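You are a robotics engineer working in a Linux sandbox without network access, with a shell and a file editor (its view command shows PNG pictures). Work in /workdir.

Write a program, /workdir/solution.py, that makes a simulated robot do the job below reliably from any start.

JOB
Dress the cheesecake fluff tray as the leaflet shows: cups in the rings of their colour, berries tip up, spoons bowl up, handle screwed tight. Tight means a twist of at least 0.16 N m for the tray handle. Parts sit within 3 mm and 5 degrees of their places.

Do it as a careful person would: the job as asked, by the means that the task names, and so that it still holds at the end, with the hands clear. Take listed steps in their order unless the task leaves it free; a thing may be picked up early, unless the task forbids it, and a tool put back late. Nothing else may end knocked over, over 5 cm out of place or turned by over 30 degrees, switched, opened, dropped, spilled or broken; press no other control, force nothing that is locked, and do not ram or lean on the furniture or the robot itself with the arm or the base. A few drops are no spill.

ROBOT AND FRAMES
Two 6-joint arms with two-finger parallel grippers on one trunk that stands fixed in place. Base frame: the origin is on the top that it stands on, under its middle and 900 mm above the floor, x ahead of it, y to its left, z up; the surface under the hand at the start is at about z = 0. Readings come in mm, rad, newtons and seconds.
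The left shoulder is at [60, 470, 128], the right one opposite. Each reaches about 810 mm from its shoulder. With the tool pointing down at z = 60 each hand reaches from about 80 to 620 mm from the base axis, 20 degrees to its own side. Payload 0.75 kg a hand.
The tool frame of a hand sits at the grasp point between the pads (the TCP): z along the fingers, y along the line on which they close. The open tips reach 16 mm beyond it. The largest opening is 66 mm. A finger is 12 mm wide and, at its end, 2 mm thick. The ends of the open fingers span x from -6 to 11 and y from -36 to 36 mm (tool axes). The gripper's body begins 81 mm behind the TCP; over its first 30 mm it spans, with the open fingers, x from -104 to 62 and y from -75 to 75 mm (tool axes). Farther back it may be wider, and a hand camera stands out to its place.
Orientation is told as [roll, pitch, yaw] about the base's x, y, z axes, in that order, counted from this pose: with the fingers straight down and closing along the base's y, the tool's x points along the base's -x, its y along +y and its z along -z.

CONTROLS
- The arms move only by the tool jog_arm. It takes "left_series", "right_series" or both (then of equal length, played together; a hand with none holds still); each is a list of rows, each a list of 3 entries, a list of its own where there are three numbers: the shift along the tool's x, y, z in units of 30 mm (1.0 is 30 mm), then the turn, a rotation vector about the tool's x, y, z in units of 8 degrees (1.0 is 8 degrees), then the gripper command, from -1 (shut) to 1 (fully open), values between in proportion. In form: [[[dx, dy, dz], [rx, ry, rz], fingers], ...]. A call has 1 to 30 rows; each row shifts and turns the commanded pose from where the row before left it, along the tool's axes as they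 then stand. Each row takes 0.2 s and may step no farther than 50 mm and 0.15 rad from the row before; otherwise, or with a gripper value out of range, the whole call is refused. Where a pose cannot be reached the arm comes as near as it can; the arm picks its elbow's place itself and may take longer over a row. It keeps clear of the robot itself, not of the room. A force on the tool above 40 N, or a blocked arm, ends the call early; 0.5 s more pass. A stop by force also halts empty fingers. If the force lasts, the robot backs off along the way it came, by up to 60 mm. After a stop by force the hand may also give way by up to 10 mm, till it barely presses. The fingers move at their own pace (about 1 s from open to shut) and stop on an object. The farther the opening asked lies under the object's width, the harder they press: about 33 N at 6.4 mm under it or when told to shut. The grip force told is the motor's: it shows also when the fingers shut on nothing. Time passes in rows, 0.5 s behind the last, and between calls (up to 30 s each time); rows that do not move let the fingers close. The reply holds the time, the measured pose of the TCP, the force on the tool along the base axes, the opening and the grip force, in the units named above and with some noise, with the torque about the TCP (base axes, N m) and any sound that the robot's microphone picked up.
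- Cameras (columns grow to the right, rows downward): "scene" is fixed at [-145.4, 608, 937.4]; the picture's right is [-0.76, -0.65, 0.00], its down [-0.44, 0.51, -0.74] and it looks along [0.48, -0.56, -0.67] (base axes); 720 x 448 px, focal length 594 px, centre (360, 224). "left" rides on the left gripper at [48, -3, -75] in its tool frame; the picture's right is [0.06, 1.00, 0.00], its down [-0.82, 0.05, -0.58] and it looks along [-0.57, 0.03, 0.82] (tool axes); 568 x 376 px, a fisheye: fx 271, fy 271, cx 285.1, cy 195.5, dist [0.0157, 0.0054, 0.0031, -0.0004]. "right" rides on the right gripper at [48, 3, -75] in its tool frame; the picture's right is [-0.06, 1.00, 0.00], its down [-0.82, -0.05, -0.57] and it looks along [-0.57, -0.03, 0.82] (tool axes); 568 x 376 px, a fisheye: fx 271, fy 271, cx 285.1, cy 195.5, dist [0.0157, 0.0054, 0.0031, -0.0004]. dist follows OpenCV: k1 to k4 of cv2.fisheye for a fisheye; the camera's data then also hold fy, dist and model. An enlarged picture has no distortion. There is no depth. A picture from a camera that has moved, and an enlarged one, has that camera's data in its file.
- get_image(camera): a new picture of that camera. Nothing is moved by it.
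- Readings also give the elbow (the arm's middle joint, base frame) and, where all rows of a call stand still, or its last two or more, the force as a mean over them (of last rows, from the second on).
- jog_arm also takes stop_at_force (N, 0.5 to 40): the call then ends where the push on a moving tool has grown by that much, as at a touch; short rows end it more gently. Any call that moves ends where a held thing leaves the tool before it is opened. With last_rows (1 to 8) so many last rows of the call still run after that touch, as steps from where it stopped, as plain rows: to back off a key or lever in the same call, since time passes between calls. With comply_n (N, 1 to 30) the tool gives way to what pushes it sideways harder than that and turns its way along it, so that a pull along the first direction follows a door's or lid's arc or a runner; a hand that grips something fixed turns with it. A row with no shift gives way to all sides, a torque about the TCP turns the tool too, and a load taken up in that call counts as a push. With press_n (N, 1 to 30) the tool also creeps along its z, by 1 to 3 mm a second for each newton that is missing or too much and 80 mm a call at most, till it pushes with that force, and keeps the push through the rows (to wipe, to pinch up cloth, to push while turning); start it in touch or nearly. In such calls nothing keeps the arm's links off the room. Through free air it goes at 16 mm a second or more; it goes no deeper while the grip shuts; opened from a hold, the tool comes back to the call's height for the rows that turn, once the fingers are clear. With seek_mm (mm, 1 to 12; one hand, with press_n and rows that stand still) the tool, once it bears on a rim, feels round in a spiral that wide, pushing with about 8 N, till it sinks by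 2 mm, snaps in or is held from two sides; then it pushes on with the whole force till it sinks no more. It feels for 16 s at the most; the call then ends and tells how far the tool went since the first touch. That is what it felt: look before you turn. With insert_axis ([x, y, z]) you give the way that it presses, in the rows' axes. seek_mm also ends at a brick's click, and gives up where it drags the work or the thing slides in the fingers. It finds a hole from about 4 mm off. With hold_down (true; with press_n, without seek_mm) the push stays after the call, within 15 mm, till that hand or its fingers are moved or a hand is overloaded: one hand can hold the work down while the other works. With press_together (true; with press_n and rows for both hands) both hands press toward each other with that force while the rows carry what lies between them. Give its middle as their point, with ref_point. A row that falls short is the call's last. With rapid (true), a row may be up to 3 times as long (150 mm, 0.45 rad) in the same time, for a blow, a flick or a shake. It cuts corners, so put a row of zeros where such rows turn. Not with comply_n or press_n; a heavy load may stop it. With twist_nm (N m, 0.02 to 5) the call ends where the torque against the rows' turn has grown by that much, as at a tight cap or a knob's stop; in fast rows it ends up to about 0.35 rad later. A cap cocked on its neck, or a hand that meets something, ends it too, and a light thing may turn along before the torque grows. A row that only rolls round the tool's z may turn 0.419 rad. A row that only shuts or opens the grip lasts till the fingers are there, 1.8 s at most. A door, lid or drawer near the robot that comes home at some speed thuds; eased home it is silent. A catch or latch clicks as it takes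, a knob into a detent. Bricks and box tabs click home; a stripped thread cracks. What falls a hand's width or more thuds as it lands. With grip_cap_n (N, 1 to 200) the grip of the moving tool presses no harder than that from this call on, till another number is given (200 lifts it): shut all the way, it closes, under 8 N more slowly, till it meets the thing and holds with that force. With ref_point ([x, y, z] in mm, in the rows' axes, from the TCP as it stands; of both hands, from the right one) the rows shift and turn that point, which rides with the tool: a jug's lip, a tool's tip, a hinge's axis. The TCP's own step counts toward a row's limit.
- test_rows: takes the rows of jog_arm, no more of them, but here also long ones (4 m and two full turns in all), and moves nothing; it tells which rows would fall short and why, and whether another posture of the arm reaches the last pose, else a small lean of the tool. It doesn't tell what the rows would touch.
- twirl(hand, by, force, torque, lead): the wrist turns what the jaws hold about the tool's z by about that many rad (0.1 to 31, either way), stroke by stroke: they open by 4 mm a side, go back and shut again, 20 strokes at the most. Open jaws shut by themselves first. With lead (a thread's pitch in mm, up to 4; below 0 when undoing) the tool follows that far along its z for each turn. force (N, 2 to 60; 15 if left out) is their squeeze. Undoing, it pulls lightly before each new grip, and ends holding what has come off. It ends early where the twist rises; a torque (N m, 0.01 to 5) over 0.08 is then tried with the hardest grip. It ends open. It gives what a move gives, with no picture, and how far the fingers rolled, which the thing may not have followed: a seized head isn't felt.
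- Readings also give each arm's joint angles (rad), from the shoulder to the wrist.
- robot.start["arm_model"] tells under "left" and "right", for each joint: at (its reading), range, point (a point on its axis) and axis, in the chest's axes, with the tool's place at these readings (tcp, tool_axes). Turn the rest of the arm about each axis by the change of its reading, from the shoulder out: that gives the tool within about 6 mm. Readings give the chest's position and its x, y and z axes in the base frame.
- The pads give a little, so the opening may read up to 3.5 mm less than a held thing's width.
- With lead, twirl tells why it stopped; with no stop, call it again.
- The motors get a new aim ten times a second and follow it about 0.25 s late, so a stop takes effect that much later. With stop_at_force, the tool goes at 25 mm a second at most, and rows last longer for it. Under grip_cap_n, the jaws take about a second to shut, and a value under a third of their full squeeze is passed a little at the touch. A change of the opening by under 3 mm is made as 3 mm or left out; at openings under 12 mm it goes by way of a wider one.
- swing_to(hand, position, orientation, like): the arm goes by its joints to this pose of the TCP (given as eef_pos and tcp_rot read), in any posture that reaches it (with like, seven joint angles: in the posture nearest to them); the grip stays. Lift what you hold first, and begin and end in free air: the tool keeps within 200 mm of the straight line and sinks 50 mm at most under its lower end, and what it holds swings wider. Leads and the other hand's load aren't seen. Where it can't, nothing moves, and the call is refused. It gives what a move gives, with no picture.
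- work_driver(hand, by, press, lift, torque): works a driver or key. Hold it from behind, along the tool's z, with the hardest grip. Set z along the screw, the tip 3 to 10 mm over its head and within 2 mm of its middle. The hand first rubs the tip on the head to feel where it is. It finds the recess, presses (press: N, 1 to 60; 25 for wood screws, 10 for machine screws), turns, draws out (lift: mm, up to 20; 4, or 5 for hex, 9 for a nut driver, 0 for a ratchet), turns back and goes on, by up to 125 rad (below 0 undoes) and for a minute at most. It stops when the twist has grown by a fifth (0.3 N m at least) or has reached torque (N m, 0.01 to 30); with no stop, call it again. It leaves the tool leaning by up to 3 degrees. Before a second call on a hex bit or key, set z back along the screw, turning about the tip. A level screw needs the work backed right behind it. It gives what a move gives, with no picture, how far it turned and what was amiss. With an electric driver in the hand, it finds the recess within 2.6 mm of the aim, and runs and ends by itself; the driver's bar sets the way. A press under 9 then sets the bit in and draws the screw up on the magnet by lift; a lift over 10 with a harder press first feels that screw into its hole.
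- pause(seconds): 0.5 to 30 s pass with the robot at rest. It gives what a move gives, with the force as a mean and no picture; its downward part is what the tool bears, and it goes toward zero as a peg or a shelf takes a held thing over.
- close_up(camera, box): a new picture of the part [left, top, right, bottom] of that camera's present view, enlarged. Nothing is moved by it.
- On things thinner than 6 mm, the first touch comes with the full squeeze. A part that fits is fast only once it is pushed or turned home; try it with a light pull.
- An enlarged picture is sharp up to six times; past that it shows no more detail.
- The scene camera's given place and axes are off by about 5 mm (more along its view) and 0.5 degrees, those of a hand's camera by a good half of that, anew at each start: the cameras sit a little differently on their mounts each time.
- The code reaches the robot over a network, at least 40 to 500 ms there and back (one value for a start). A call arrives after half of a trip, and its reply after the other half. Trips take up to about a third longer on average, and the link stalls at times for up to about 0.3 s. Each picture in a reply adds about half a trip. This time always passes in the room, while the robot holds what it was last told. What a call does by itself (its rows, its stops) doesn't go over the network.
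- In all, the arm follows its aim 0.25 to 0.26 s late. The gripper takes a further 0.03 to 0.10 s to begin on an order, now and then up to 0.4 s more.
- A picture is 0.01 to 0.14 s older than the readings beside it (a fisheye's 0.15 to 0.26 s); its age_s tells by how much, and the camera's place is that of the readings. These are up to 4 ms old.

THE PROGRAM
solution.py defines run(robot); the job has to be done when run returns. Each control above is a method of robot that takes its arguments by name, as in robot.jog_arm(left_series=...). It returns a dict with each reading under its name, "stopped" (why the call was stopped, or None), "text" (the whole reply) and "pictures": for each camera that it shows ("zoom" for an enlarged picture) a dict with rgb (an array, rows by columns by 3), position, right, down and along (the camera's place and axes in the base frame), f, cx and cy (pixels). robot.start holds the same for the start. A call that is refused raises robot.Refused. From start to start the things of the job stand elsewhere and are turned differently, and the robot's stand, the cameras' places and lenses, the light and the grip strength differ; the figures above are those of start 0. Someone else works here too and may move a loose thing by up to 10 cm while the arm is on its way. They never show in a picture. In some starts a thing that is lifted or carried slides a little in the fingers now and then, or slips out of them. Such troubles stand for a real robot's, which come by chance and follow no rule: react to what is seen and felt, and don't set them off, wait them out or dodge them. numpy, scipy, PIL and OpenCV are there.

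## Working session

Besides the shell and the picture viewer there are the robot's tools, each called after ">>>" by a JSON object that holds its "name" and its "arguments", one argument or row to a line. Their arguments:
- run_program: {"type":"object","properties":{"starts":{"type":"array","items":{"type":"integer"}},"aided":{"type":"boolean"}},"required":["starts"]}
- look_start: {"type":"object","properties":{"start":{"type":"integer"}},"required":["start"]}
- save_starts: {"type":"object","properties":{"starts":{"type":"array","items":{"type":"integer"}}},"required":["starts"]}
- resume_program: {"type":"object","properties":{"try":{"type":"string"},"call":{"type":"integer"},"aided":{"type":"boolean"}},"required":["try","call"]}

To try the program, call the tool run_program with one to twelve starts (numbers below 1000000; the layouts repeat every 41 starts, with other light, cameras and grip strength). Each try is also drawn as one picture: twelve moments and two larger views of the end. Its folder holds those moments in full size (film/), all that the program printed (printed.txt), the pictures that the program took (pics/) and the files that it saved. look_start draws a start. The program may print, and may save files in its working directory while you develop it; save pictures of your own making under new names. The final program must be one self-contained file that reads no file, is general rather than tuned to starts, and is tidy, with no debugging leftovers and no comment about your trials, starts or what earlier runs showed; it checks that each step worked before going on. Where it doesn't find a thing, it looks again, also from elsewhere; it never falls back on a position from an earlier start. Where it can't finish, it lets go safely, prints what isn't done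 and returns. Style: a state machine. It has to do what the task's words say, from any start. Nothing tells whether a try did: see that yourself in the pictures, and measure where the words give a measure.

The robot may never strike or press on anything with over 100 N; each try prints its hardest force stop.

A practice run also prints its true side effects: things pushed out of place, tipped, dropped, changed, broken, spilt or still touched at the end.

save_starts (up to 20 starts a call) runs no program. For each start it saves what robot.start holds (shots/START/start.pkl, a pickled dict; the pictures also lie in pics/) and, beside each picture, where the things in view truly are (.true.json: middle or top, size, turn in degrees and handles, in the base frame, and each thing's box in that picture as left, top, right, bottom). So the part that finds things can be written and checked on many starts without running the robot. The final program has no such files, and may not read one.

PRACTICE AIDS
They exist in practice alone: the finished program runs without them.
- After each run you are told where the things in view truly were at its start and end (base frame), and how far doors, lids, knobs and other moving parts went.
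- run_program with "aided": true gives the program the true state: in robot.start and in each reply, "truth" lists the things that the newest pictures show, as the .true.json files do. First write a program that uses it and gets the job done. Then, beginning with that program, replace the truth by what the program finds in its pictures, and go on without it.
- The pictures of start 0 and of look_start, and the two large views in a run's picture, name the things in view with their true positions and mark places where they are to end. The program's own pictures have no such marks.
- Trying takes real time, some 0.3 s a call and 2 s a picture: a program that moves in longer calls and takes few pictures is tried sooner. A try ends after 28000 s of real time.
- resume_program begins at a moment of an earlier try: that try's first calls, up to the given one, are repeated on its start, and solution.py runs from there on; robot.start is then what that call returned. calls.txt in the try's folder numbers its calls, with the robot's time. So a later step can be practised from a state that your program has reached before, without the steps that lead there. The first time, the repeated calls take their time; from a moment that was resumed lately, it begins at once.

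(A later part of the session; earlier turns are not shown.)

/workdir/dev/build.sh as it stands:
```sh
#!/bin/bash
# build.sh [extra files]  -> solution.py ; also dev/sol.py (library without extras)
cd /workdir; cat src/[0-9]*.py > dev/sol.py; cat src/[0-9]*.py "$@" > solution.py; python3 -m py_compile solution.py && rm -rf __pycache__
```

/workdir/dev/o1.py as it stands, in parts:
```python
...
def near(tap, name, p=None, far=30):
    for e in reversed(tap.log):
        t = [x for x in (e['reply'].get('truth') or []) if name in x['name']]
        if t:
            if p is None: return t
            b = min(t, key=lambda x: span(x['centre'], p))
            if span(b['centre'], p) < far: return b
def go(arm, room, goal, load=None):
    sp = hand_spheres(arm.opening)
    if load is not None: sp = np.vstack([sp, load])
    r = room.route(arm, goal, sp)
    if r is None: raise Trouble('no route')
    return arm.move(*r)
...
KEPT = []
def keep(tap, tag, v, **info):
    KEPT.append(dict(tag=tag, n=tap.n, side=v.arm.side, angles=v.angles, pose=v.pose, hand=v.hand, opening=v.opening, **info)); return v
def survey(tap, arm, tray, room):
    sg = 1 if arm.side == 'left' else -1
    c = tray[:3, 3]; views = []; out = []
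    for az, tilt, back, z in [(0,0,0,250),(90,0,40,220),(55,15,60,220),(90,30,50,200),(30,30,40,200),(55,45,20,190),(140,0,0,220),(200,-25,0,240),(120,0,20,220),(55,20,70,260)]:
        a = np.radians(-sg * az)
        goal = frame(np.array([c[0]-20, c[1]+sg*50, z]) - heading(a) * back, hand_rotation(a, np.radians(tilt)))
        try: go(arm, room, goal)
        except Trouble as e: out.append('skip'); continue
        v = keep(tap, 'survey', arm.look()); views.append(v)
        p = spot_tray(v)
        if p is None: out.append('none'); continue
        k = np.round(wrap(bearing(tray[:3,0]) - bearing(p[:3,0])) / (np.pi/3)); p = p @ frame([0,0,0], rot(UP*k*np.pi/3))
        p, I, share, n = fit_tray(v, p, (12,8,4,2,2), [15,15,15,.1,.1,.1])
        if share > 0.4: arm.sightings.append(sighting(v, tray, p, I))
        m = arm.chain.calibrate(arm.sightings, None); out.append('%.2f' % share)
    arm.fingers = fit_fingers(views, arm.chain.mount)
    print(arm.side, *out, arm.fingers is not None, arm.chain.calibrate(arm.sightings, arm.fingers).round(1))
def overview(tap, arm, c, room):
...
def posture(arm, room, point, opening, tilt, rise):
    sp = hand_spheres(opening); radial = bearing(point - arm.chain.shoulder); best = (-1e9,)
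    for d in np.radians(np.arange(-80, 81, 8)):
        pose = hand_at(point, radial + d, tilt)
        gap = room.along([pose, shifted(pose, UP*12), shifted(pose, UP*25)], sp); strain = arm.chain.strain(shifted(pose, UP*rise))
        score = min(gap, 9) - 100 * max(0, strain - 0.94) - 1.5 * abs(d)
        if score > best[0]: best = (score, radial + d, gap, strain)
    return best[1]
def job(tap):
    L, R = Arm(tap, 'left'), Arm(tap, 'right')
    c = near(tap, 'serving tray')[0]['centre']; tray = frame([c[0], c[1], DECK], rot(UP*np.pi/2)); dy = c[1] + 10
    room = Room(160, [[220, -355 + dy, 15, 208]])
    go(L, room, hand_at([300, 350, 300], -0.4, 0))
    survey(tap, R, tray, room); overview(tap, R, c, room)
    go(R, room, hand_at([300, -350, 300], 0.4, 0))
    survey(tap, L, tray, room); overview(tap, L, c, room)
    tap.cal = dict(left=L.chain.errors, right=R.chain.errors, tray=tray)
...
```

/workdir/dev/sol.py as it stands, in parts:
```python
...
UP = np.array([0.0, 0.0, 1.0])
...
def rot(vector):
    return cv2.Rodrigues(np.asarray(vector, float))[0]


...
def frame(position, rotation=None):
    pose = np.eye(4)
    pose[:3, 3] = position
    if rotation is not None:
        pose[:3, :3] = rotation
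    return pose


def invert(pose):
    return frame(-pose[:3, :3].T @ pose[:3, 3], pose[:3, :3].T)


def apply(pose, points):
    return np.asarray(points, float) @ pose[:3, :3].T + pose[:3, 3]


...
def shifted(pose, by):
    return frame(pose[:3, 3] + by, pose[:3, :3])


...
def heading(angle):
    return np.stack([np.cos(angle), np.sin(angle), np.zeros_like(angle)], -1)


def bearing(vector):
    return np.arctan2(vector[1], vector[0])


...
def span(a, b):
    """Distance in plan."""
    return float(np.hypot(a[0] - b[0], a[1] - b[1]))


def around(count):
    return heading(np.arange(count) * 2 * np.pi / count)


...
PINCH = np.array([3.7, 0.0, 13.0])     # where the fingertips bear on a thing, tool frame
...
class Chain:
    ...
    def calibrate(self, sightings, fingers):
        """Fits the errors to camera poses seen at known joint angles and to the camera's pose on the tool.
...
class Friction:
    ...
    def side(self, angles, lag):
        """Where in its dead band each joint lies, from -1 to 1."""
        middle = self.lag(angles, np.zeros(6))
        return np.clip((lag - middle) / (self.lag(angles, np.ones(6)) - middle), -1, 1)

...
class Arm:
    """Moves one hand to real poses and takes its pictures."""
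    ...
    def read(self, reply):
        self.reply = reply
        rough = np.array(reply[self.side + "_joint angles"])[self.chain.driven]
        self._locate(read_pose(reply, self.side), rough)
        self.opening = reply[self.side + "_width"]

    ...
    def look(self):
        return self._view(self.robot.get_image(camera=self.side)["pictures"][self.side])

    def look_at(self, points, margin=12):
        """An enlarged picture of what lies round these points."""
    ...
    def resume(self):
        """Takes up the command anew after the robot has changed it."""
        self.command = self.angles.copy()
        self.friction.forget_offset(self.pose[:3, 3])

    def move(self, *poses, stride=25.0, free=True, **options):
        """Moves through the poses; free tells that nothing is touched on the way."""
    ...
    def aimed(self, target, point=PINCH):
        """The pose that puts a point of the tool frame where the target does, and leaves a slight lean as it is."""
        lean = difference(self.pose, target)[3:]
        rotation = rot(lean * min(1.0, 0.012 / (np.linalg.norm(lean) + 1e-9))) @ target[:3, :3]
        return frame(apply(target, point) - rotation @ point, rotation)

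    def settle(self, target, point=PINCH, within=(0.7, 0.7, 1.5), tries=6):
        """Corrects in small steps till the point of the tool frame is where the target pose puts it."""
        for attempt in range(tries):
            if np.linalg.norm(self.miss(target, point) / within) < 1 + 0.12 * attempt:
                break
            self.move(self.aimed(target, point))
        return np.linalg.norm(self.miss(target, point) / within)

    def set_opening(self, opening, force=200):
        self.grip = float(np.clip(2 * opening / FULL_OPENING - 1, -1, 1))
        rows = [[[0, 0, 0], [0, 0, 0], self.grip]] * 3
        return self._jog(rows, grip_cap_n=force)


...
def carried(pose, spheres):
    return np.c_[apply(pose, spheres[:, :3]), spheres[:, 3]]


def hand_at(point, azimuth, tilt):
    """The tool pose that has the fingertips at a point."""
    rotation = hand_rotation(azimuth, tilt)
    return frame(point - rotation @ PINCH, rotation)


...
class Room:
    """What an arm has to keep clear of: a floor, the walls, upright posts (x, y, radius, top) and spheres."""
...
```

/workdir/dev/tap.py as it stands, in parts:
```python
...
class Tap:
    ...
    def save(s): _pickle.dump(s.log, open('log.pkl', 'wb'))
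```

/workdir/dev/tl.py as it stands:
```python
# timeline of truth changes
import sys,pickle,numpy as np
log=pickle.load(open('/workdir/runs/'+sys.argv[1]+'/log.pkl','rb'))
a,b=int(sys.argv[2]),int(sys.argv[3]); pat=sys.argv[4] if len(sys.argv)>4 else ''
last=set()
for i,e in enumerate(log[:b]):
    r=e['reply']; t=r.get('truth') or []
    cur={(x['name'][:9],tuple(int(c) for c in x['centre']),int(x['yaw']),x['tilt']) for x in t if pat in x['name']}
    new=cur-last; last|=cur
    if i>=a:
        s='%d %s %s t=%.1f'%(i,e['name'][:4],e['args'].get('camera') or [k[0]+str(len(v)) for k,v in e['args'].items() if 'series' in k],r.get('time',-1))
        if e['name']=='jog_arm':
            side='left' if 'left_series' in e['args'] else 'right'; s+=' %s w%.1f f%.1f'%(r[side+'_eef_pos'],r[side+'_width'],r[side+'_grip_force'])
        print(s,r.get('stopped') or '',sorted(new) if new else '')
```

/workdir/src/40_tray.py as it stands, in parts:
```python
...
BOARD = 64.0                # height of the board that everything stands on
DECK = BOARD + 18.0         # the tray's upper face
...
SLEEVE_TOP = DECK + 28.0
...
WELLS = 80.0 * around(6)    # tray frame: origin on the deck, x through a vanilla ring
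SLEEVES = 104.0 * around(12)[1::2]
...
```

```bash
cd /workdir && python3 dev/tl.py 019_start4 98 150 | cut -c1-260; python3 dev/tl.py 019_start2 75 430 | grep -v "  $" | cut -c1-330 | head -60
```

```text
98 jog_ ['l7'] t=153.4 [334.2, 209.8, 123.3] w66.0 f0.0  
99 get_ left t=-1.0  
100 jog_ ['l3'] t=155.4 [333.9, 209.2, 122.3] w55.5 f12.7  [('strawberr', (335, 204, 98), -91, 0), ('vanilla f', (248, 31, 106), -93, 70)]
101 jog_ ['l3'] t=156.7 [334.2, 211.0, 140.1] w55.5 f13.1  [('strawberr', (335, 206, 115), -90, 1)]
102 get_ left t=-1.0  
103 jog_ ['l16'] t=160.8 [394.9, -43.5, 177.4] w55.5 f12.9  [('strawberr', (393, -49, 151), -104, 0)]
104 get_ left t=-1.0  
105 jog_ ['l5'] t=162.6 [395.5, -44.6, 147.5] w55.5 f13.1  [('strawberr', (394, -51, 121), -104, 0)]
106 get_ left t=-1.0  
107 jog_ ['l5'] t=164.5 [395.7, -45.1, 132.9] w55.5 f13.4  [('strawberr', (394, -51, 107), -104, 0)]
108 jog_ ['l3'] t=166.7 [395.9, -45.1, 133.1] w66.0 f0.0  
109 jog_ ['l6'] t=168.6 [395.5, -44.3, 180.2] w66.0 f0.1  
110 get_ left t=-1.0  
111 jog_ ['l19'] t=173.3 [224.5, 327.3, 175.6] w66.0 f0.1  
112 get_ left t=-1.0  
113 get_ scene t=-1.0  
114 jog_ ['l7'] t=175.7 [238.9, 313.6, 123.0] w66.0 f0.1  
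115 jog_ ['l2'] t=176.8 [238.9, 314.5, 122.8] w66.0 f0.0  
116 get_ left t=-1.0  
117 jog_ ['l3'] t=178.6 [238.9, 315.1, 122.8] w55.4 f13.4  [('cocoa flu', (240, 311, 98), -90, 0)]
118 jog_ ['l3'] t=179.8 [237.9, 315.2, 141.0] w55.4 f13.4  [('cocoa flu', (239, 311, 116), -90, 1)]
119 get_ left t=-1.0  
120 jog_ ['l18'] t=184.3 [396.1, 35.7, 175.4] w55.4 f13.3  [('cocoa flu', (395, 30, 148), -101, 1)]
121 get_ left t=-1.0  
122 jog_ ['l5'] t=186.2 [395.4, 35.3, 146.2] w55.4 f13.3  [('cocoa flu', (395, 30, 119), -101, 1)]
123 jog_ ['l2'] t=187.2 [396.4, 35.1, 147.5] w55.4 f13.4  [('cocoa flu', (395, 29, 120), -101, 2)]
124 get_ left t=-1.0  [('cocoa flu', (396, 29, 120), -101, 2)]
125 jog_ ['l5'] t=189.0 [396.3, 33.5, 134.2] w55.4 f13.4  [('cocoa flu', (395, 28, 107), -101, 2)]
126 jog_ ['l3'] t=191.7 [396.0, 33.2, 134.3] w66.0 f0.1  [('cocoa flu', (395, 29, 107), -102, 0)]
127 jog_ ['l6'] t=193.6 [395.8, 35.4, 178.9] w66.0 f0.0  
128 get_ left t=-1.0  
129 jog_ ['l15'] t=197.4 [315.9, 323.4, 176.2] w66.0 f0.0  
130 get_ left t=-1.0  
131 get_ scene t=-1.0  
132 jog_ ['l7'] t=199.9 [332.5, 312.8, 121.7] w66.0 f0.1  
133 jog_ ['l2'] t=200.9 [332.0, 314.5, 121.1] w66.0 f0.1  
134 jog_ ['l2'] t=202.0 [332.2, 313.9, 121.5] w66.0 f0.1  
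135 get_ left t=-1.0  
136 jog_ ['l3'] t=204.0 [333.3, 312.9, 122.5] w55.1 f13.4  [('strawberr', (335, 309, 98), -90, 0), ('tasting s', (435, -364, 116), -90, 2), ('tasting s', (435, -330, 116), -90, 2)]
137 jog_ ['l3'] t=205.2 [332.4, 314.7, 141.1] w55.1 f13.7  [('strawberr', (334, 311, 116), -89, 0), ('tasting s', (435, -296, 116), -90, 2)]
138 get_ left t=-1.0  
139 jog_ ['l17'] t=209.5 [268.2, 38.7, 193.2] w54.9 f13.3  [('cocoa flu', (394, 29, 107), -102, 0), ('strawberr', (265, 35, 168), -124, 11), ('tasting s', (435, -262, 116), -90, 2), ('vanilla f', (245, 22, 108), -103, 77)]
140 get_ left t=-1.0  
141 jog_ ['l6'] t=211.6 [265.4, 38.6, 163.0] w54.7 f12.7  [('strawberr', (260, 40, 155), -136, 58), ('tasting s', (435, -228, 116), -90, 2), ('tasting s', (435, -194, 116), -90, 2), ('vanilla f', (241, 22, 108), -100, 83)]
142 jog_ ['l3'] t=212.8 [263.5, 40.0, 158.7] w54.8 f12.4  [('strawberr', (258, 41, 154), -143, 72), ('vanilla f', (241, 22, 108), -101, 83)]
143 jog_ ['l3'] t=214.1 [263.3, 40.1, 158.5] w54.7 f12.1  [('cocoa flu', (394, 29, 106), -102, 0), ('strawberr', (257, 41, 154), -143, 72), ('vanilla f', (240, 22, 108), -101, 83)]
144 jog_ ['l3'] t=215.3 [263.1, 40.3, 158.2] w54.7 f11.9  [('cocoa flu', (394, 29, 106), -101, 0), ('strawberr', (257, 42, 154), -143, 72)]
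145 jog_ ['l3'] t=216.5 [262.6, 40.3, 158.0] w54.7 f12.5  [('strawberr', (257, 42, 154), -144, 72)]
146 jog_ ['l3'] t=217.7 [262.7, 40.3, 157.7] w54.6 f12.0  [('strawberr', (257, 42, 154), -144, 73), ('vanilla f', (240, 22, 108), -102, 83)]
147 jog_ ['l3'] t=219.0 [262.6, 40.2, 157.5] w54.7 f12.4  [('round ser', (324, -10, 87), -90, 0)]
148 get_ left t=-1.0  
149 jog_ ['l7'] t=221.2 [263.7, 36.1, 154.0] w53.1 f12.9  [('cocoa flu', (394, 29, 107), -101, 0), ('strawberr', (257, 38, 154), -148, 77), ('vanilla f', (237, 21, 108), -107, 79)]
79 jog_ ['l3'] t=122.8 [426.5, 259.3, 144.3] w55.1 f16.1  [('cocoa flu', (430, 255, 116), -90, 0)]
80 get_ left t=-1.0  [('cocoa flu', (430, 255, 117), -90, 0)]
81 jog_ ['l18'] t=127.3 [251.7, 5.3, 180.0] w55.1 f16.4  [('cocoa flu', (254, 1, 151), -127, 0)]
83 jog_ ['l5'] t=129.0 [253.5, 5.5, 149.7] w55.1 f16.2  [('cocoa flu', (255, 1, 121), -128, 0)]
84 jog_ ['l2'] t=130.1 [253.7, 5.6, 148.9] w55.1 f15.7  [('cocoa flu', (255, 1, 120), -128, 1)]
85 jog_ ['l2'] t=131.1 [254.1, 4.0, 151.3] w55.1 f16.0  [('cocoa flu', (256, 0, 123), -128, 0)]
86 get_ left t=-1.0  [('cocoa flu', (256, -1, 123), -128, 0)]
87 jog_ ['l5'] t=132.9 [254.1, 4.3, 135.1] w55.1 f16.6  [('cocoa flu', (255, 0, 107), -128, 0)]
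98 jog_ ['l3'] t=146.5 [331.2, 259.2, 145.1] w55.1 f12.8  [('strawberr', (335, 255, 118), -89, 0)]
100 jog_ ['l16'] t=150.6 [391.5, 5.6, 178.9] w55.1 f12.2  [('strawberr', (394, 0, 151), -106, 0)]
101 get_ left t=-1.0  [('strawberr', (394, 0, 150), -106, 0)]
102 jog_ ['l5'] t=152.4 [391.4, 4.7, 150.0] w55.1 f12.3  [('strawberr', (393, -1, 122), -106, 0)]
103 jog_ ['l2'] t=153.4 [391.6, 4.9, 149.8] w55.1 f13.2  [('strawberr', (393, 0, 121), -106, 1)]
104 jog_ ['l2'] t=154.4 [393.7, 4.6, 150.7] w55.1 f13.1  [('strawberr', (395, -1, 122), -106, 0)]
105 jog_ ['l2'] t=155.4 [393.3, 6.1, 148.5] w55.1 f12.8  [('strawberr', (395, 1, 120), -106, 0)]
106 jog_ ['l2'] t=156.5 [392.1, 5.9, 150.4] w55.1 f13.1  [('strawberr', (394, 1, 122), -106, 1)]
107 jog_ ['l2'] t=157.5 [392.4, 5.3, 149.8] w55.1 f12.4  [('strawberr', (394, 0, 122), -106, 0)]
109 jog_ ['l5'] t=159.3 [392.7, 5.2, 135.2] w55.1 f12.3  [('strawberr', (394, 0, 107), -106, 0)]
119 jog_ ['l3'] t=172.7 [234.2, 361.7, 145.0] w55.1 f12.8  [('cocoa flu', (240, 361, 116), -90, 1)]
121 jog_ ['l18'] t=177.2 [391.2, 85.0, 178.7] w55.1 f12.9  [('cocoa flu', (394, 80, 149), -109, 0)]
123 jog_ ['l5'] t=179.0 [390.4, 84.9, 150.6] w55.1 f12.4  [('cocoa flu', (393, 80, 121), -109, 1)]
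124 jog_ ['l2'] t=180.0 [392.5, 85.1, 150.4] w55.1 f12.8  [('cocoa flu', (395, 80, 121), -109, 1)]
126 jog_ ['l5'] t=181.8 [393.0, 84.8, 136.1] w55.1 f13.1  [('cocoa flu', (395, 80, 107), -109, 1)]
127 jog_ ['l3'] t=183.2 [392.2, 85.0, 134.6] w66.0 f0.0  [('cocoa flu', (395, 80, 107), -109, 0)]
136 jog_ ['l3'] t=194.2 [330.8, 362.8, 144.3] w55.4 f12.6  [('strawberr', (335, 361, 117), -90, 0)]
138 jog_ ['l17'] t=198.4 [252.9, 85.7, 181.3] w55.4 f13.0  [('strawberr', (255, 81, 153), -132, 0)]
140 jog_ ['l5'] t=200.2 [252.4, 85.4, 149.8] w55.4 f13.2  [('strawberr', (254, 81, 122), -132, 0)]
142 jog_ ['l2'] t=202.3 [252.7, 85.5, 149.9] w55.4 f12.8  [('strawberr', (255, 81, 122), -132, 0)]
143 jog_ ['l2'] t=203.3 [253.9, 85.5, 150.1] w55.4 f12.5  [('strawberr', (256, 81, 122), -132, 0)]
145 jog_ ['l5'] t=205.1 [254.1, 85.5, 134.6] w55.4 f11.9  [('strawberr', (256, 81, 107), -132, 0), ('tasting s', (435, -314, 116), -90, 2)]
146 jog_ ['l3'] t=206.5 [254.0, 85.3, 134.0] w65.6 f0.1  [('tasting s', (435, -280, 116), -90, 2)]
154 jog_ ['l3'] t=216.6 [427.5, 363.7, 125.9] w55.1 f12.4  [('tasting s', (435, -246, 116), -90, 2), ('tasting s', (435, -212, 116), -90, 2)]
155 jog_ ['l3'] t=217.8 [425.7, 363.7, 143.4] w55.1 f12.7  [('tasting s', (435, -178, 116), -90, 2), ('vanilla f', (429, 360, 115), -90, 0)]
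157 jog_ ['l13'] t=221.4 [321.7, 125.0, 180.9] w55.1 f13.0  [('vanilla f', (324, 121, 151), -127, 0)]
159 jog_ ['l5'] t=223.4 [322.7, 124.8, 152.5] w55.1 f12.4  [('vanilla f', (325, 120, 123), -127, 0)]
161 jog_ ['l5'] t=225.2 [324.0, 125.2, 136.2] w55.1 f12.3  [('tasting s', (435, -144, 116), -90, 2), ('vanilla f', (326, 121, 107), -127, 0)]
173 jog_ ['r3'] t=242.6 [440.5, -321.0, 145.6] w1.4 f33.2  [('tasting s', (435, -314, 116), -91, 2)]
174 jog_ ['r7'] t=244.6 [440.3, -322.4, 191.7] w1.4 f32.8  [('tasting s', (435, -315, 162), -91, 2)]
176 jog_ ['r3'] t=246.4 [440.7, -322.3, 192.6] w30.3 f0.0  [('tasting s', (432, -316, 116), -71, 3)]
177 jog_ ['r13'] t=249.6 [388.2, -311.9, 185.5] w30.3 f0.1  [('tasting s', (430, -316, 115), -84, 8)]
179 jog_ ['r13'] t=253.1 [436.9, -322.1, 171.3] w28.9 f0.0  [('cocoa flu', (257, 0, 107), -127, 0), ('cocoa flu', (396, 81, 107), -108, 0), ('garnish b', (347, -283, 81), 50, 0), ('garnish b', (347, -160, 81), -90, 0), ('garnish b', (348, -221, 81), -20, 0), ('round ser', (326, 40, 87), -90, 0), ('strawberr', (257, 81, 107), -13
181 jog_ ['r6'] t=255.1 [439.6, -291.7, 149.7] w29.2 f0.0  [('cocoa flu', (263, 3, 107), -126, 0), ('cocoa flu', (399, 88, 107), -107, 0), ('garnish b', (357, -154, 81), -88, 0), ('garnish b', (359, -215, 81), -18, 0), ('garnish b', (361, -277, 81), 52, 0), ('round ser', (331, 46, 87), -88, 0), ('strawberr', (260, 85, 107), -131
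182 jog_ ['r2'] t=256.1 [440.0, -290.3, 148.6] w29.2 f0.1  [('cocoa flu', (399, 89, 107), -107, 0), ('garnish b', (358, -153, 81), -88, 0), ('garnish b', (360, -215, 81), -18, 0), ('garnish b', (361, -276, 81), 52, 0), ('strawberr', (261, 85, 107), -130, 0), ('strawberr', (402, 9, 107), -105, 0), ('tasting s', (448, -133, 116), 
183 jog_ ['r2'] t=257.1 [440.6, -289.2, 147.8] w29.2 f0.1  [('cocoa flu', (263, 4, 107), -126, 0), ('cocoa flu', (400, 89, 107), -107, 0), ('garnish b', (361, -215, 81), -18, 0), ('garnish b', (362, -276, 81), 52, 0), ('round ser', (332, 46, 87), -88, 0), ('strawberr', (402, 9, 107), -104, 0), ('tasting s', (451, -201, 116), -88
184 jog_ ['r2'] t=258.1 [440.9, -288.2, 147.1] w29.2 f0.1  [('cocoa flu', (264, 4, 107), -126, 0), ('garnish b', (359, -153, 81), -88, 0), ('garnish b', (361, -214, 81), -18, 0), ('garnish b', (363, -276, 81), 52, 0), ('round ser', (332, 47, 87), -88, 0), ('strawberr', (403, 9, 107), -104, 0), ('tasting s', (449, -133, 116), -88
185 jog_ ['r3'] t=259.7 [441.4, -286.2, 143.2] w0.0 f24.2  [('tasting s', (460, -303, 115), -86, 8)]
202 jog_ ['r13'] t=285.9 [441.1, -289.1, 166.3] w29.6 f0.1  [('tasting s', (461, -303, 115), -84, 9)]
204 jog_ ['r6'] t=287.9 [439.2, -256.7, 146.7] w28.9 f0.1  [('cocoa flu', (266, 5, 107), -125, 0), ('cocoa flu', (401, 92, 107), -106, 0), ('garnish b', (363, -151, 81), -87, 0), ('garnish b', (366, -212, 81), -17, 0), ('garnish b', (368, -274, 81), 53, 0), ('round ser', (334, 48, 87), -87, 0), ('strawberr', (263, 86, 107), -130
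205 jog_ ['r2'] t=288.9 [439.8, -254.8, 146.1] w28.9 f0.1  [('cocoa flu', (267, 5, 107), -125, 0), ('cocoa flu', (402, 92, 107), -106, 0), ('garnish b', (364, -151, 81), -87, 0), ('garnish b', (367, -212, 81), -17, 0), ('garnish b', (369, -273, 81), 53, 0), ('round ser', (334, 49, 87), -87, 0), ('strawberr', (406, 12, 107), -104
206 jog_ ['r2'] t=290.0 [440.1, -254.7, 146.1] w28.9 f0.0  [('tasting s', (460, -230, 116), -87, 3), ('tasting s', (461, -164, 115), -87, 8)]
207 jog_ ['r3'] t=291.6 [441.9, -252.7, 145.3] w0.0 f25.8  [('round ser', (335, 49, 87), -87, 0), ('tasting s', (468, -299, 115), -85, 8)]
217 jog_ ['r3'] t=304.6 [436.7, 27.8, 161.0] w29.6 f0.1  [('strawberr', (403, 12, 108), -101, 4)]
218 jog_ ['r5'] t=306.3 [435.5, -7.6, 184.5] w29.9 f0.1  [('strawberr', (406, 12, 107), -101, 0)]
224 jog_ ['r6'] t=315.6 [438.9, -221.5, 147.1] w29.2 f0.0  [('cocoa flu', (268, 5, 107), -125, 0), ('garnish b', (365, -150, 81), -87, 0), ('garnish b', (368, -212, 81), -17, 0), ('garnish b', (370, -273, 81), 53, 0), ('strawberr', (264, 86, 107), -130, 0), ('strawberr', (406, 13, 107), -101, 0), ('tasting s', (455, -128, 116), 
225 jog_ ['r2'] t=316.7 [439.6, -220.5, 146.6] w28.9 f0.1  [('tasting s', (469, -264, 115), -84, 10)]
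226 jog_ ['r2'] t=317.7 [439.8, -220.4, 146.6] w28.6 f0.1  [('tasting s', (469, -264, 115), -83, 10)]
227 jog_ ['r3'] t=319.3 [441.8, -219.9, 144.8] w0.0 f25.5  [('tasting s', (467, -265, 115), -85, 8)]
245 jog_ ['r6'] t=344.0 [445.5, -191.5, 154.1] w29.2 f0.1  [('cocoa flu', (269, 10, 107), -124, 0), ('cocoa flu', (403, 99, 107), -105, 0), ('garnish b', (369, -144, 81), -86, 0), ('garnish b', (373, -205, 81), -16, 0), ('garnish b', (376, -266, 81), 54, 0), ('round ser', (336, 55, 87), -86, 0), ('strawberr', (264, 91, 107), -12
246 jog_ ['r3'] t=345.2 [439.7, -186.1, 144.0] w29.9 f0.0  [('tasting s', (467, -188, 115), -63, 7), ('tasting s', (470, -222, 115), -74, 8), ('tasting s', (473, -257, 115), -85, 8)]
247 jog_ ['r2'] t=346.2 [439.5, -186.1, 144.3] w29.9 f0.0  [('tasting s', (470, -222, 115), -75, 8)]
```

View /workdir/runs/019_start4/film.png

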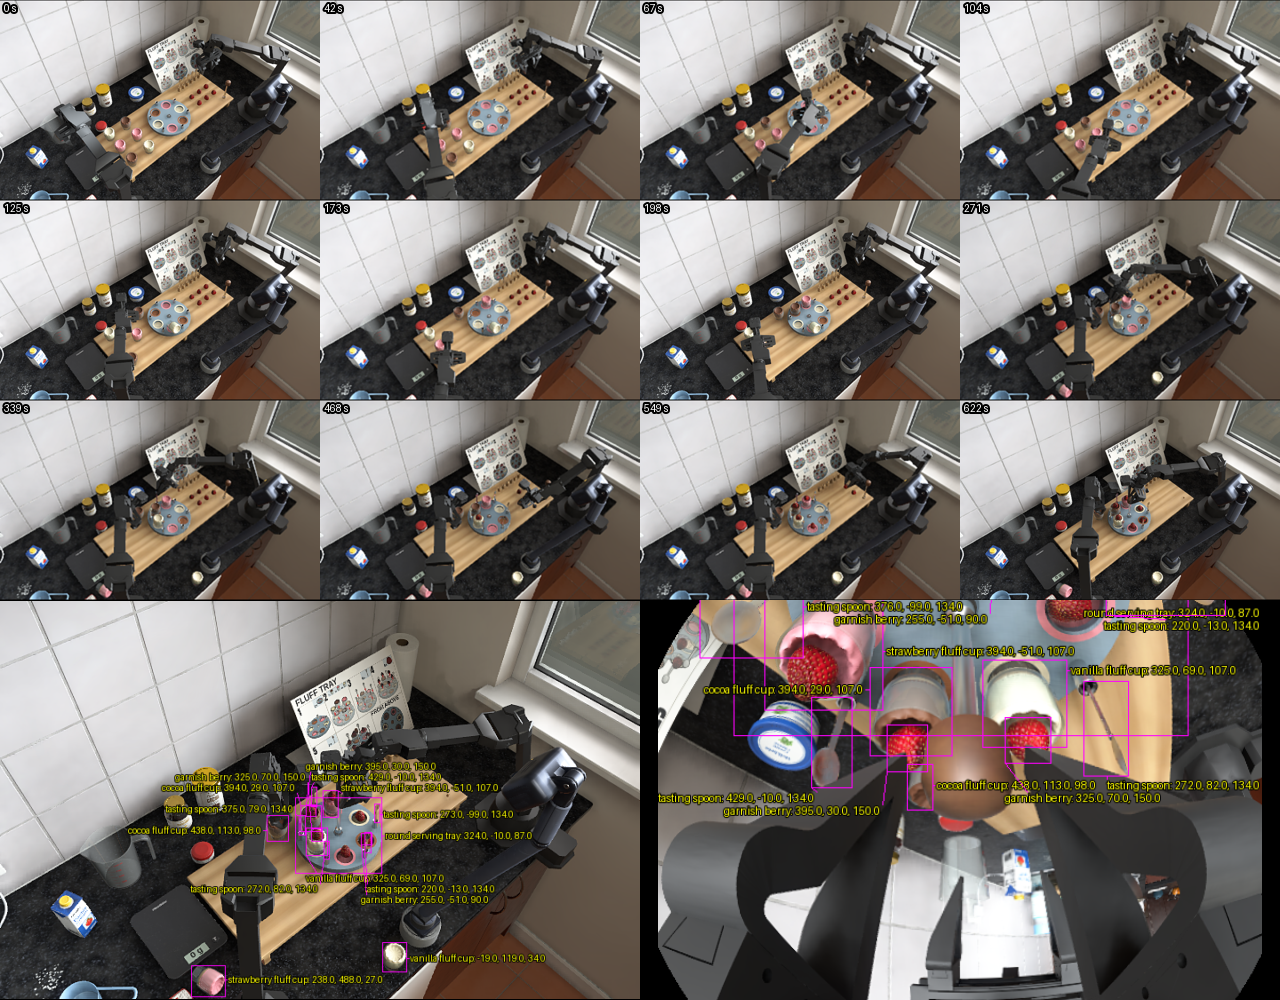

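```bash
cd /workdir && python3 - <<'E'
s=open('dev/o1.py').read()
head=s[:s.index('def job(tap):')]
body='''
from scipy.optimize import linear_sum_assignment as _lsa
class Dropped(Trouble): pass
class World:
    def __init__(s, tap): s.tap = tap; s.k = 0; s.things = []; s.sync()
    def sync(s):
        for e in s.tap.log[s.k:]:
            T = e['reply'].get('truth') or []
            for name in {t['name'] for t in T}:
                new = [t for t in T if t['name'] == name]; old = [t for t in s.things if t['name'] == name]
                used = set()
                if old:
                    r, c = _lsa(np.array([[np.linalg.norm(np.subtract(a['centre'], b['centre'])) ** .5 for b in old] for a in new]))
                    for i, j in zip(r, c):
                        if len(new) <= len(old) and (s.k > 0) or np.linalg.norm(np.subtract(new[i]['centre'], old[j]['centre'])) < 10: old[j].update(new[i]); used.add(i)
                s.things += [dict(t) for i, t in enumerate(new) if i not in used]
        s.k = len(s.tap.log)
    def at(s, name, p):
        s.sync(); c = [t for t in s.things if name in t['name'] and span(t['centre'], p) < 15]
        return c[0] if c else None
def job(tap):
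    L, R = Arm(tap, 'left'), Arm(tap, 'right')
    c = near(tap, 'serving tray')[0]['centre']; tray = frame([c[0], c[1], DECK], rot(UP*np.pi/2)); dy = c[1] + 10
    room = Room(160, [[220, -355 + dy, 15, 208]])
    go(L, room, hand_at([300, 350, 300], -0.4, 0))
    survey(tap, R, tray, room)
    go(R, room, hand_at([300, -350, 300], 0.4, 0))
    survey(tap, L, tray, room); W = World(tap); W.k = 0; W.things = []; W.sync()
    tap.cal = dict(left=L.chain.errors, right=R.chain.errors, tray=tray)
    for arm in (L, R):
        def wrapjog(arm=arm, jog=arm._jog):
            def f(rows, **o):
                r = jog(rows, **o)
                if r and 'left the tool' in r: arm.resume(); raise Dropped(r)
                return r
            arm._jog = f
        wrapjog()
    S = lambda t: t and (t['centre'], t['yaw'], t['tilt'])
    litter = []
    def dropped(arm, what, t, e):
        print(what, 'TROUBLE', tap.n, str(e)[:40], 'hand', apply(arm.pose, PINCH))
        if not isinstance(e, Dropped): raise e
        tap.pause(seconds=4); p = apply(arm.pose, PINCH); arm.set_opening(65.9)
        arm.move(hand_at(np.array([*(p[:2] - 0.2 * (p - arm.chain.shoulder)[:2]), 260]), bearing(p - arm.chain.shoulder), 0.1)); keep(tap, 'dropped', arm.look()); tap.get_image(camera='scene'); W.sync(); print('   lies', S(t))
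        if t: litter.append([*t['centre'][:2], 45, t['centre'][2] + 35])
    def slid(arm, what, t, held, h):
        W.sync()
        if t:
            d = np.array(t['centre']) - apply(arm.pose @ held, [0, 0, h])
            if np.linalg.norm(d) > 2.7 or t['tilt'] > 3: print(what, 'SLID', tap.n, d, t['tilt'])
    cups = [np.array([x, y + dy, BOARD]) for x, y in [(240,205),(430,205),(335,205),(240,310),(335,310),(430,310)]]
    ts = [W.at('cup', p) for p in cups]
    wells = [apply(tray, WELLS[i]) - UP * 9 for i in (3, 2, 4, 5, 1, 0)]
    tilt = np.radians(33); placed = []
    fixed = [[*apply(tray, s)[:2], 8, SLEEVE_TOP] for s in SLEEVES] + [[c[0], c[1], 120, DECK], [c[0], c[1], 5, 98]] + [[220, -355 + dy, 15, 208]]
    rack = [np.array([435, -364 + 34*i + dy, BOARD]) for i in range(6)]
    posts = lambda l, r=28, h=67: [[p[0], p[1], r, p[2] + h] for p in l]
    blocked = lambda p, r: any(span(p, q) < r + q[2] for q in litter)
    for i in range(6):
      try:
        cup, well, t = cups[i], wells[i], ts[i]
        if blocked(well, 35) or blocked(cup, 35): continue
        for k in range(3):
            room = Room(BOARD, fixed + litter + posts(cups[i:] + placed) + posts(rack, 11, 104))
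            az = bearing(cup - L.chain.shoulder)
            go(L, room, hand_at(cup + UP*100 - heading(az)*20, az, tilt)); W.sync()
            if t is None or span(t['centre'], cup) < 3: break
            print('cup', i, 'MOVED', tap.n, cup, S(t)); cup = cups[i] = np.array([*t['centre'][:2], BOARD]); keep(tap, 'moved', L.look())
        grasp = hand_at(cup + UP*47, az, tilt)
        L.move(shifted(grasp, UP*35), grasp, stride=15); L.settle(grasp, within=(1,1,2)); W.sync()
        if t and span(t['centre'], cup) > 4: print('cup', i, 'MOVED LATE', tap.n, cup, S(t)); L.move(shifted(grasp, UP*55)); litter.append([*t['centre'][:2], 28, 131]); continue
        held = invert(L.pose) @ frame(cup)
        L.set_opening(0, force=200)
        load = carried(held, np.array([[*(d*r + UP*z)[:3], 1] for d in around(12) for r, z in [(20,0),(28,28),(28,62)]]))
        L.move(shifted(grasp, UP*20), free=True)
        room = Room(BOARD, fixed + litter + posts(cups[i+1:] + placed) + posts(rack, 11, 104))
        az2 = bearing(well - L.chain.shoulder)
        put = hand_at(well + UP*47, az2, tilt); put = shifted(put, well - apply(put @ held, [0,0,0])); pt = held[:3, 3]
        go(L, room, shifted(put, UP*45), load)
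        L.move(L.aimed(shifted(put, UP*15), pt), stride=12); L.settle(shifted(put, UP*15), pt, (0.8, 0.8, 3)); slid(L, 'cup %d' % i, t, held, 33.5)
        L.move(L.aimed(shifted(put, -UP*2), pt), stride=5, free=False)
        L.set_opening(65.9)
        L.move(shifted(put, UP*45), stride=15)
        placed.append(well)
      except Trouble as e: dropped(L, 'cup %d' % i, t, e)
    go(L, Room(BOARD, fixed + litter + posts(placed)), hand_at([325, 330 + dy, 260], -1.57, 0.2))
    sleeves = [apply(tray, SLEEVES[i]) + UP*28 for i in (5, 0, 4, 1, 3, 2)]
    az = np.pi/2; done = []
    R.set_opening(30)
    for i in range(6):
      try:
        sp, sl = rack[i], sleeves[i]; t = W.at('spoon', sp); tilt = np.radians(53 if i == 0 and dy > 10 else 48)
        if blocked(sl, 40) or blocked(sl - [0, 60, 0], 30): raise SystemExit
        room = Room(BOARD, fixed + litter + posts(placed) + posts(rack[i:] + done, 11, 104))
        grasp = hand_at(sp + UP*64, az, tilt)
        go(R, room, shifted(grasp, [0, -35, 20]))
        R.move(grasp, stride=12); R.settle(grasp); W.sync()
        if t and span(t['centre'], sp) > 4: print('spoon', i, 'MOVED', S(t)); raise SystemExit
        held = invert(R.pose) @ frame(sp); pt = held[:3, 3]
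        R.set_opening(0)
        R.move(R.aimed(shifted(grasp, UP*45)), stride=10)
        load = carried(held, np.array([[0, 0, z, 5 if z < 70 else 10] for z in range(4, 100, 10)]))
        room = Room(BOARD, fixed + litter + posts(placed) + posts(rack[i+1:] + done, 11, 104) + posts(rack, 9, 26))
        put = shifted(grasp, sl - apply(grasp, pt))
        go(R, room, shifted(put, UP*42), load)
        R.move(R.aimed(shifted(put, UP*8), pt), stride=12); R.settle(shifted(put, UP*8), pt, (0.6, 0.6, 2.5)); slid(R, 'spoon %d' % i, t, held, 51.5)
        R.move(R.aimed(shifted(put, -UP*27), pt), stride=5, free=False)
        R.set_opening(30)
        R.move(shifted(R.pose, [0, -35, 25]), stride=15)
        done.append(sl - UP*27.5)
      except Trouble as e: dropped(R, 'spoon %d' % i, t, e); R.set_opening(30)
    berries = [np.array([x, y + dy, BOARD]) for x, y in [(345,-210.5),(283,-210),(345,-272),(283,-272),(345,-334),(283,-334)]]
    fixed = fixed + posts(done, 11, 104) + posts(rack, 9, 26); tilt = np.radians(38); put_b = []
    R.set_opening(42)
    for i in range(len(placed)):
      try:
        b, cup = berries[i], placed[-1 - i]; dish = cup + UP*60.5; t = W.at('berry', b)
        others = fixed + litter + posts(berries[i+1:] + put_b, 15, 33)
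        room = Room(BOARD, others + posts(placed) + posts([b], 15, 33))
        az = posture(R, Room(BOARD, others + posts(placed)), b + UP*16, 42, tilt, 50)
        az2 = posture(R, Room(BOARD, others + posts([p for p in placed if p is not cup])), dish + UP*16, 38, tilt, 65)
        grasp = hand_at(b + UP*16, az, tilt)
        go(R, room, shifted(grasp, UP*40 - heading(az)*20))
        R.move(shifted(grasp, UP*20), grasp, stride=10); R.settle(grasp)
        held = invert(R.pose) @ frame(b); pt = held[:3, 3]
        R.set_opening(0, force=5)
        if R.opening < 20: print('berry', i, 'NOT THERE', S(t)); R.set_opening(42); R.move(shifted(grasp, UP*80)); keep(tap, 'moved', R.look()); continue
        R.move(R.aimed(shifted(grasp, UP*30)), stride=10)
        load = carried(held, np.array([[0, 0, 14, 15], [0, 0, 24, 9]]))
        room = Room(BOARD, others + posts(placed))
        put = hand_at(dish + UP*16, az2, tilt); put = shifted(put, dish - apply(put, pt))
        go(R, room, shifted(put, UP*30), load)
        R.move(R.aimed(shifted(put, UP*8), pt), stride=12); R.settle(shifted(put, UP*8), pt, (0.7, 0.7, 2.5)); slid(R, 'berry %d' % i, t, held, 16.5)
        R.move(R.aimed(shifted(put, -UP*0.5), pt), stride=4, free=False)
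        R.set_opening(38)
        R.move(shifted(R.pose, UP*35), stride=15); R.set_opening(42)
        put_b.append(dish)
      except Trouble as e: dropped(R, 'berry %d' % i, t, e); R.set_opening(42)
    fixed = fixed + litter + posts(placed) + posts(put_b, 15, 33)
    h = np.array([220, -355 + dy, BOARD]); tilt = np.radians(27 if dy < 10 else 33); az = bearing(h - R.chain.shoulder)
    grasp = hand_at(h + UP*124, az, tilt)
    try:
        go(R, Room(BOARD, fixed), shifted(grasp, UP*50 - heading(az)*15))
        R.move(shifted(grasp, UP*25), grasp, stride=10); R.settle(grasp, within=(.5,.5,1))
        held = invert(R.pose) @ frame(h); pt = held[:3, 3]
        R.set_opening(0, force=200)
        if R.opening < 20: print('handle NOT THERE')
        R.move(R.aimed(shifted(grasp, UP*30)), stride=10)
        fixed = [f for f in fixed if f[3] != 208]
        load = carried(held, np.array([[0, 0, z, 9] for z in range(8, 110, 10)]))
        top = tray[:3, 3] + UP*16
        az2 = bearing(top - R.chain.shoulder)
        put = hand_at(top + UP*124, az2, tilt); put = shifted(put, top - apply(put, pt))
        go(R, Room(BOARD, fixed, body(L)), shifted(put, UP*25), load)
        keep(tap, 'handle low', R.look_at([top - UP*15, top + UP*150]), held=held)
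    except Trouble as e: dropped(R, 'handle', None, e)
def run(robot):
    tap = Tap(robot); tap.cal = None
    try: job(tap)
    except BaseException as e: print('ENDED', tap.n, repr(e)[:80])
    tap.save(); _pickle.dump((KEPT, tap.cal), open('kept.pkl', 'wb'))
'''
head=head.replace("    print(arm.side, *out, arm.fingers is not None, arm.chain.calibrate(arm.sightings, arm.fingers).round(1))","    m = arm.chain.calibrate(arm.sightings, arm.fingers); print(arm.side[0], len(m), arm.fingers is not None, m.max().round(1), end=' ')")
open('dev/o2.py','w').write(head+body)
E
bash dev/build.sh dev/tap.py dev/o2.py
```

```text
(no output)
```

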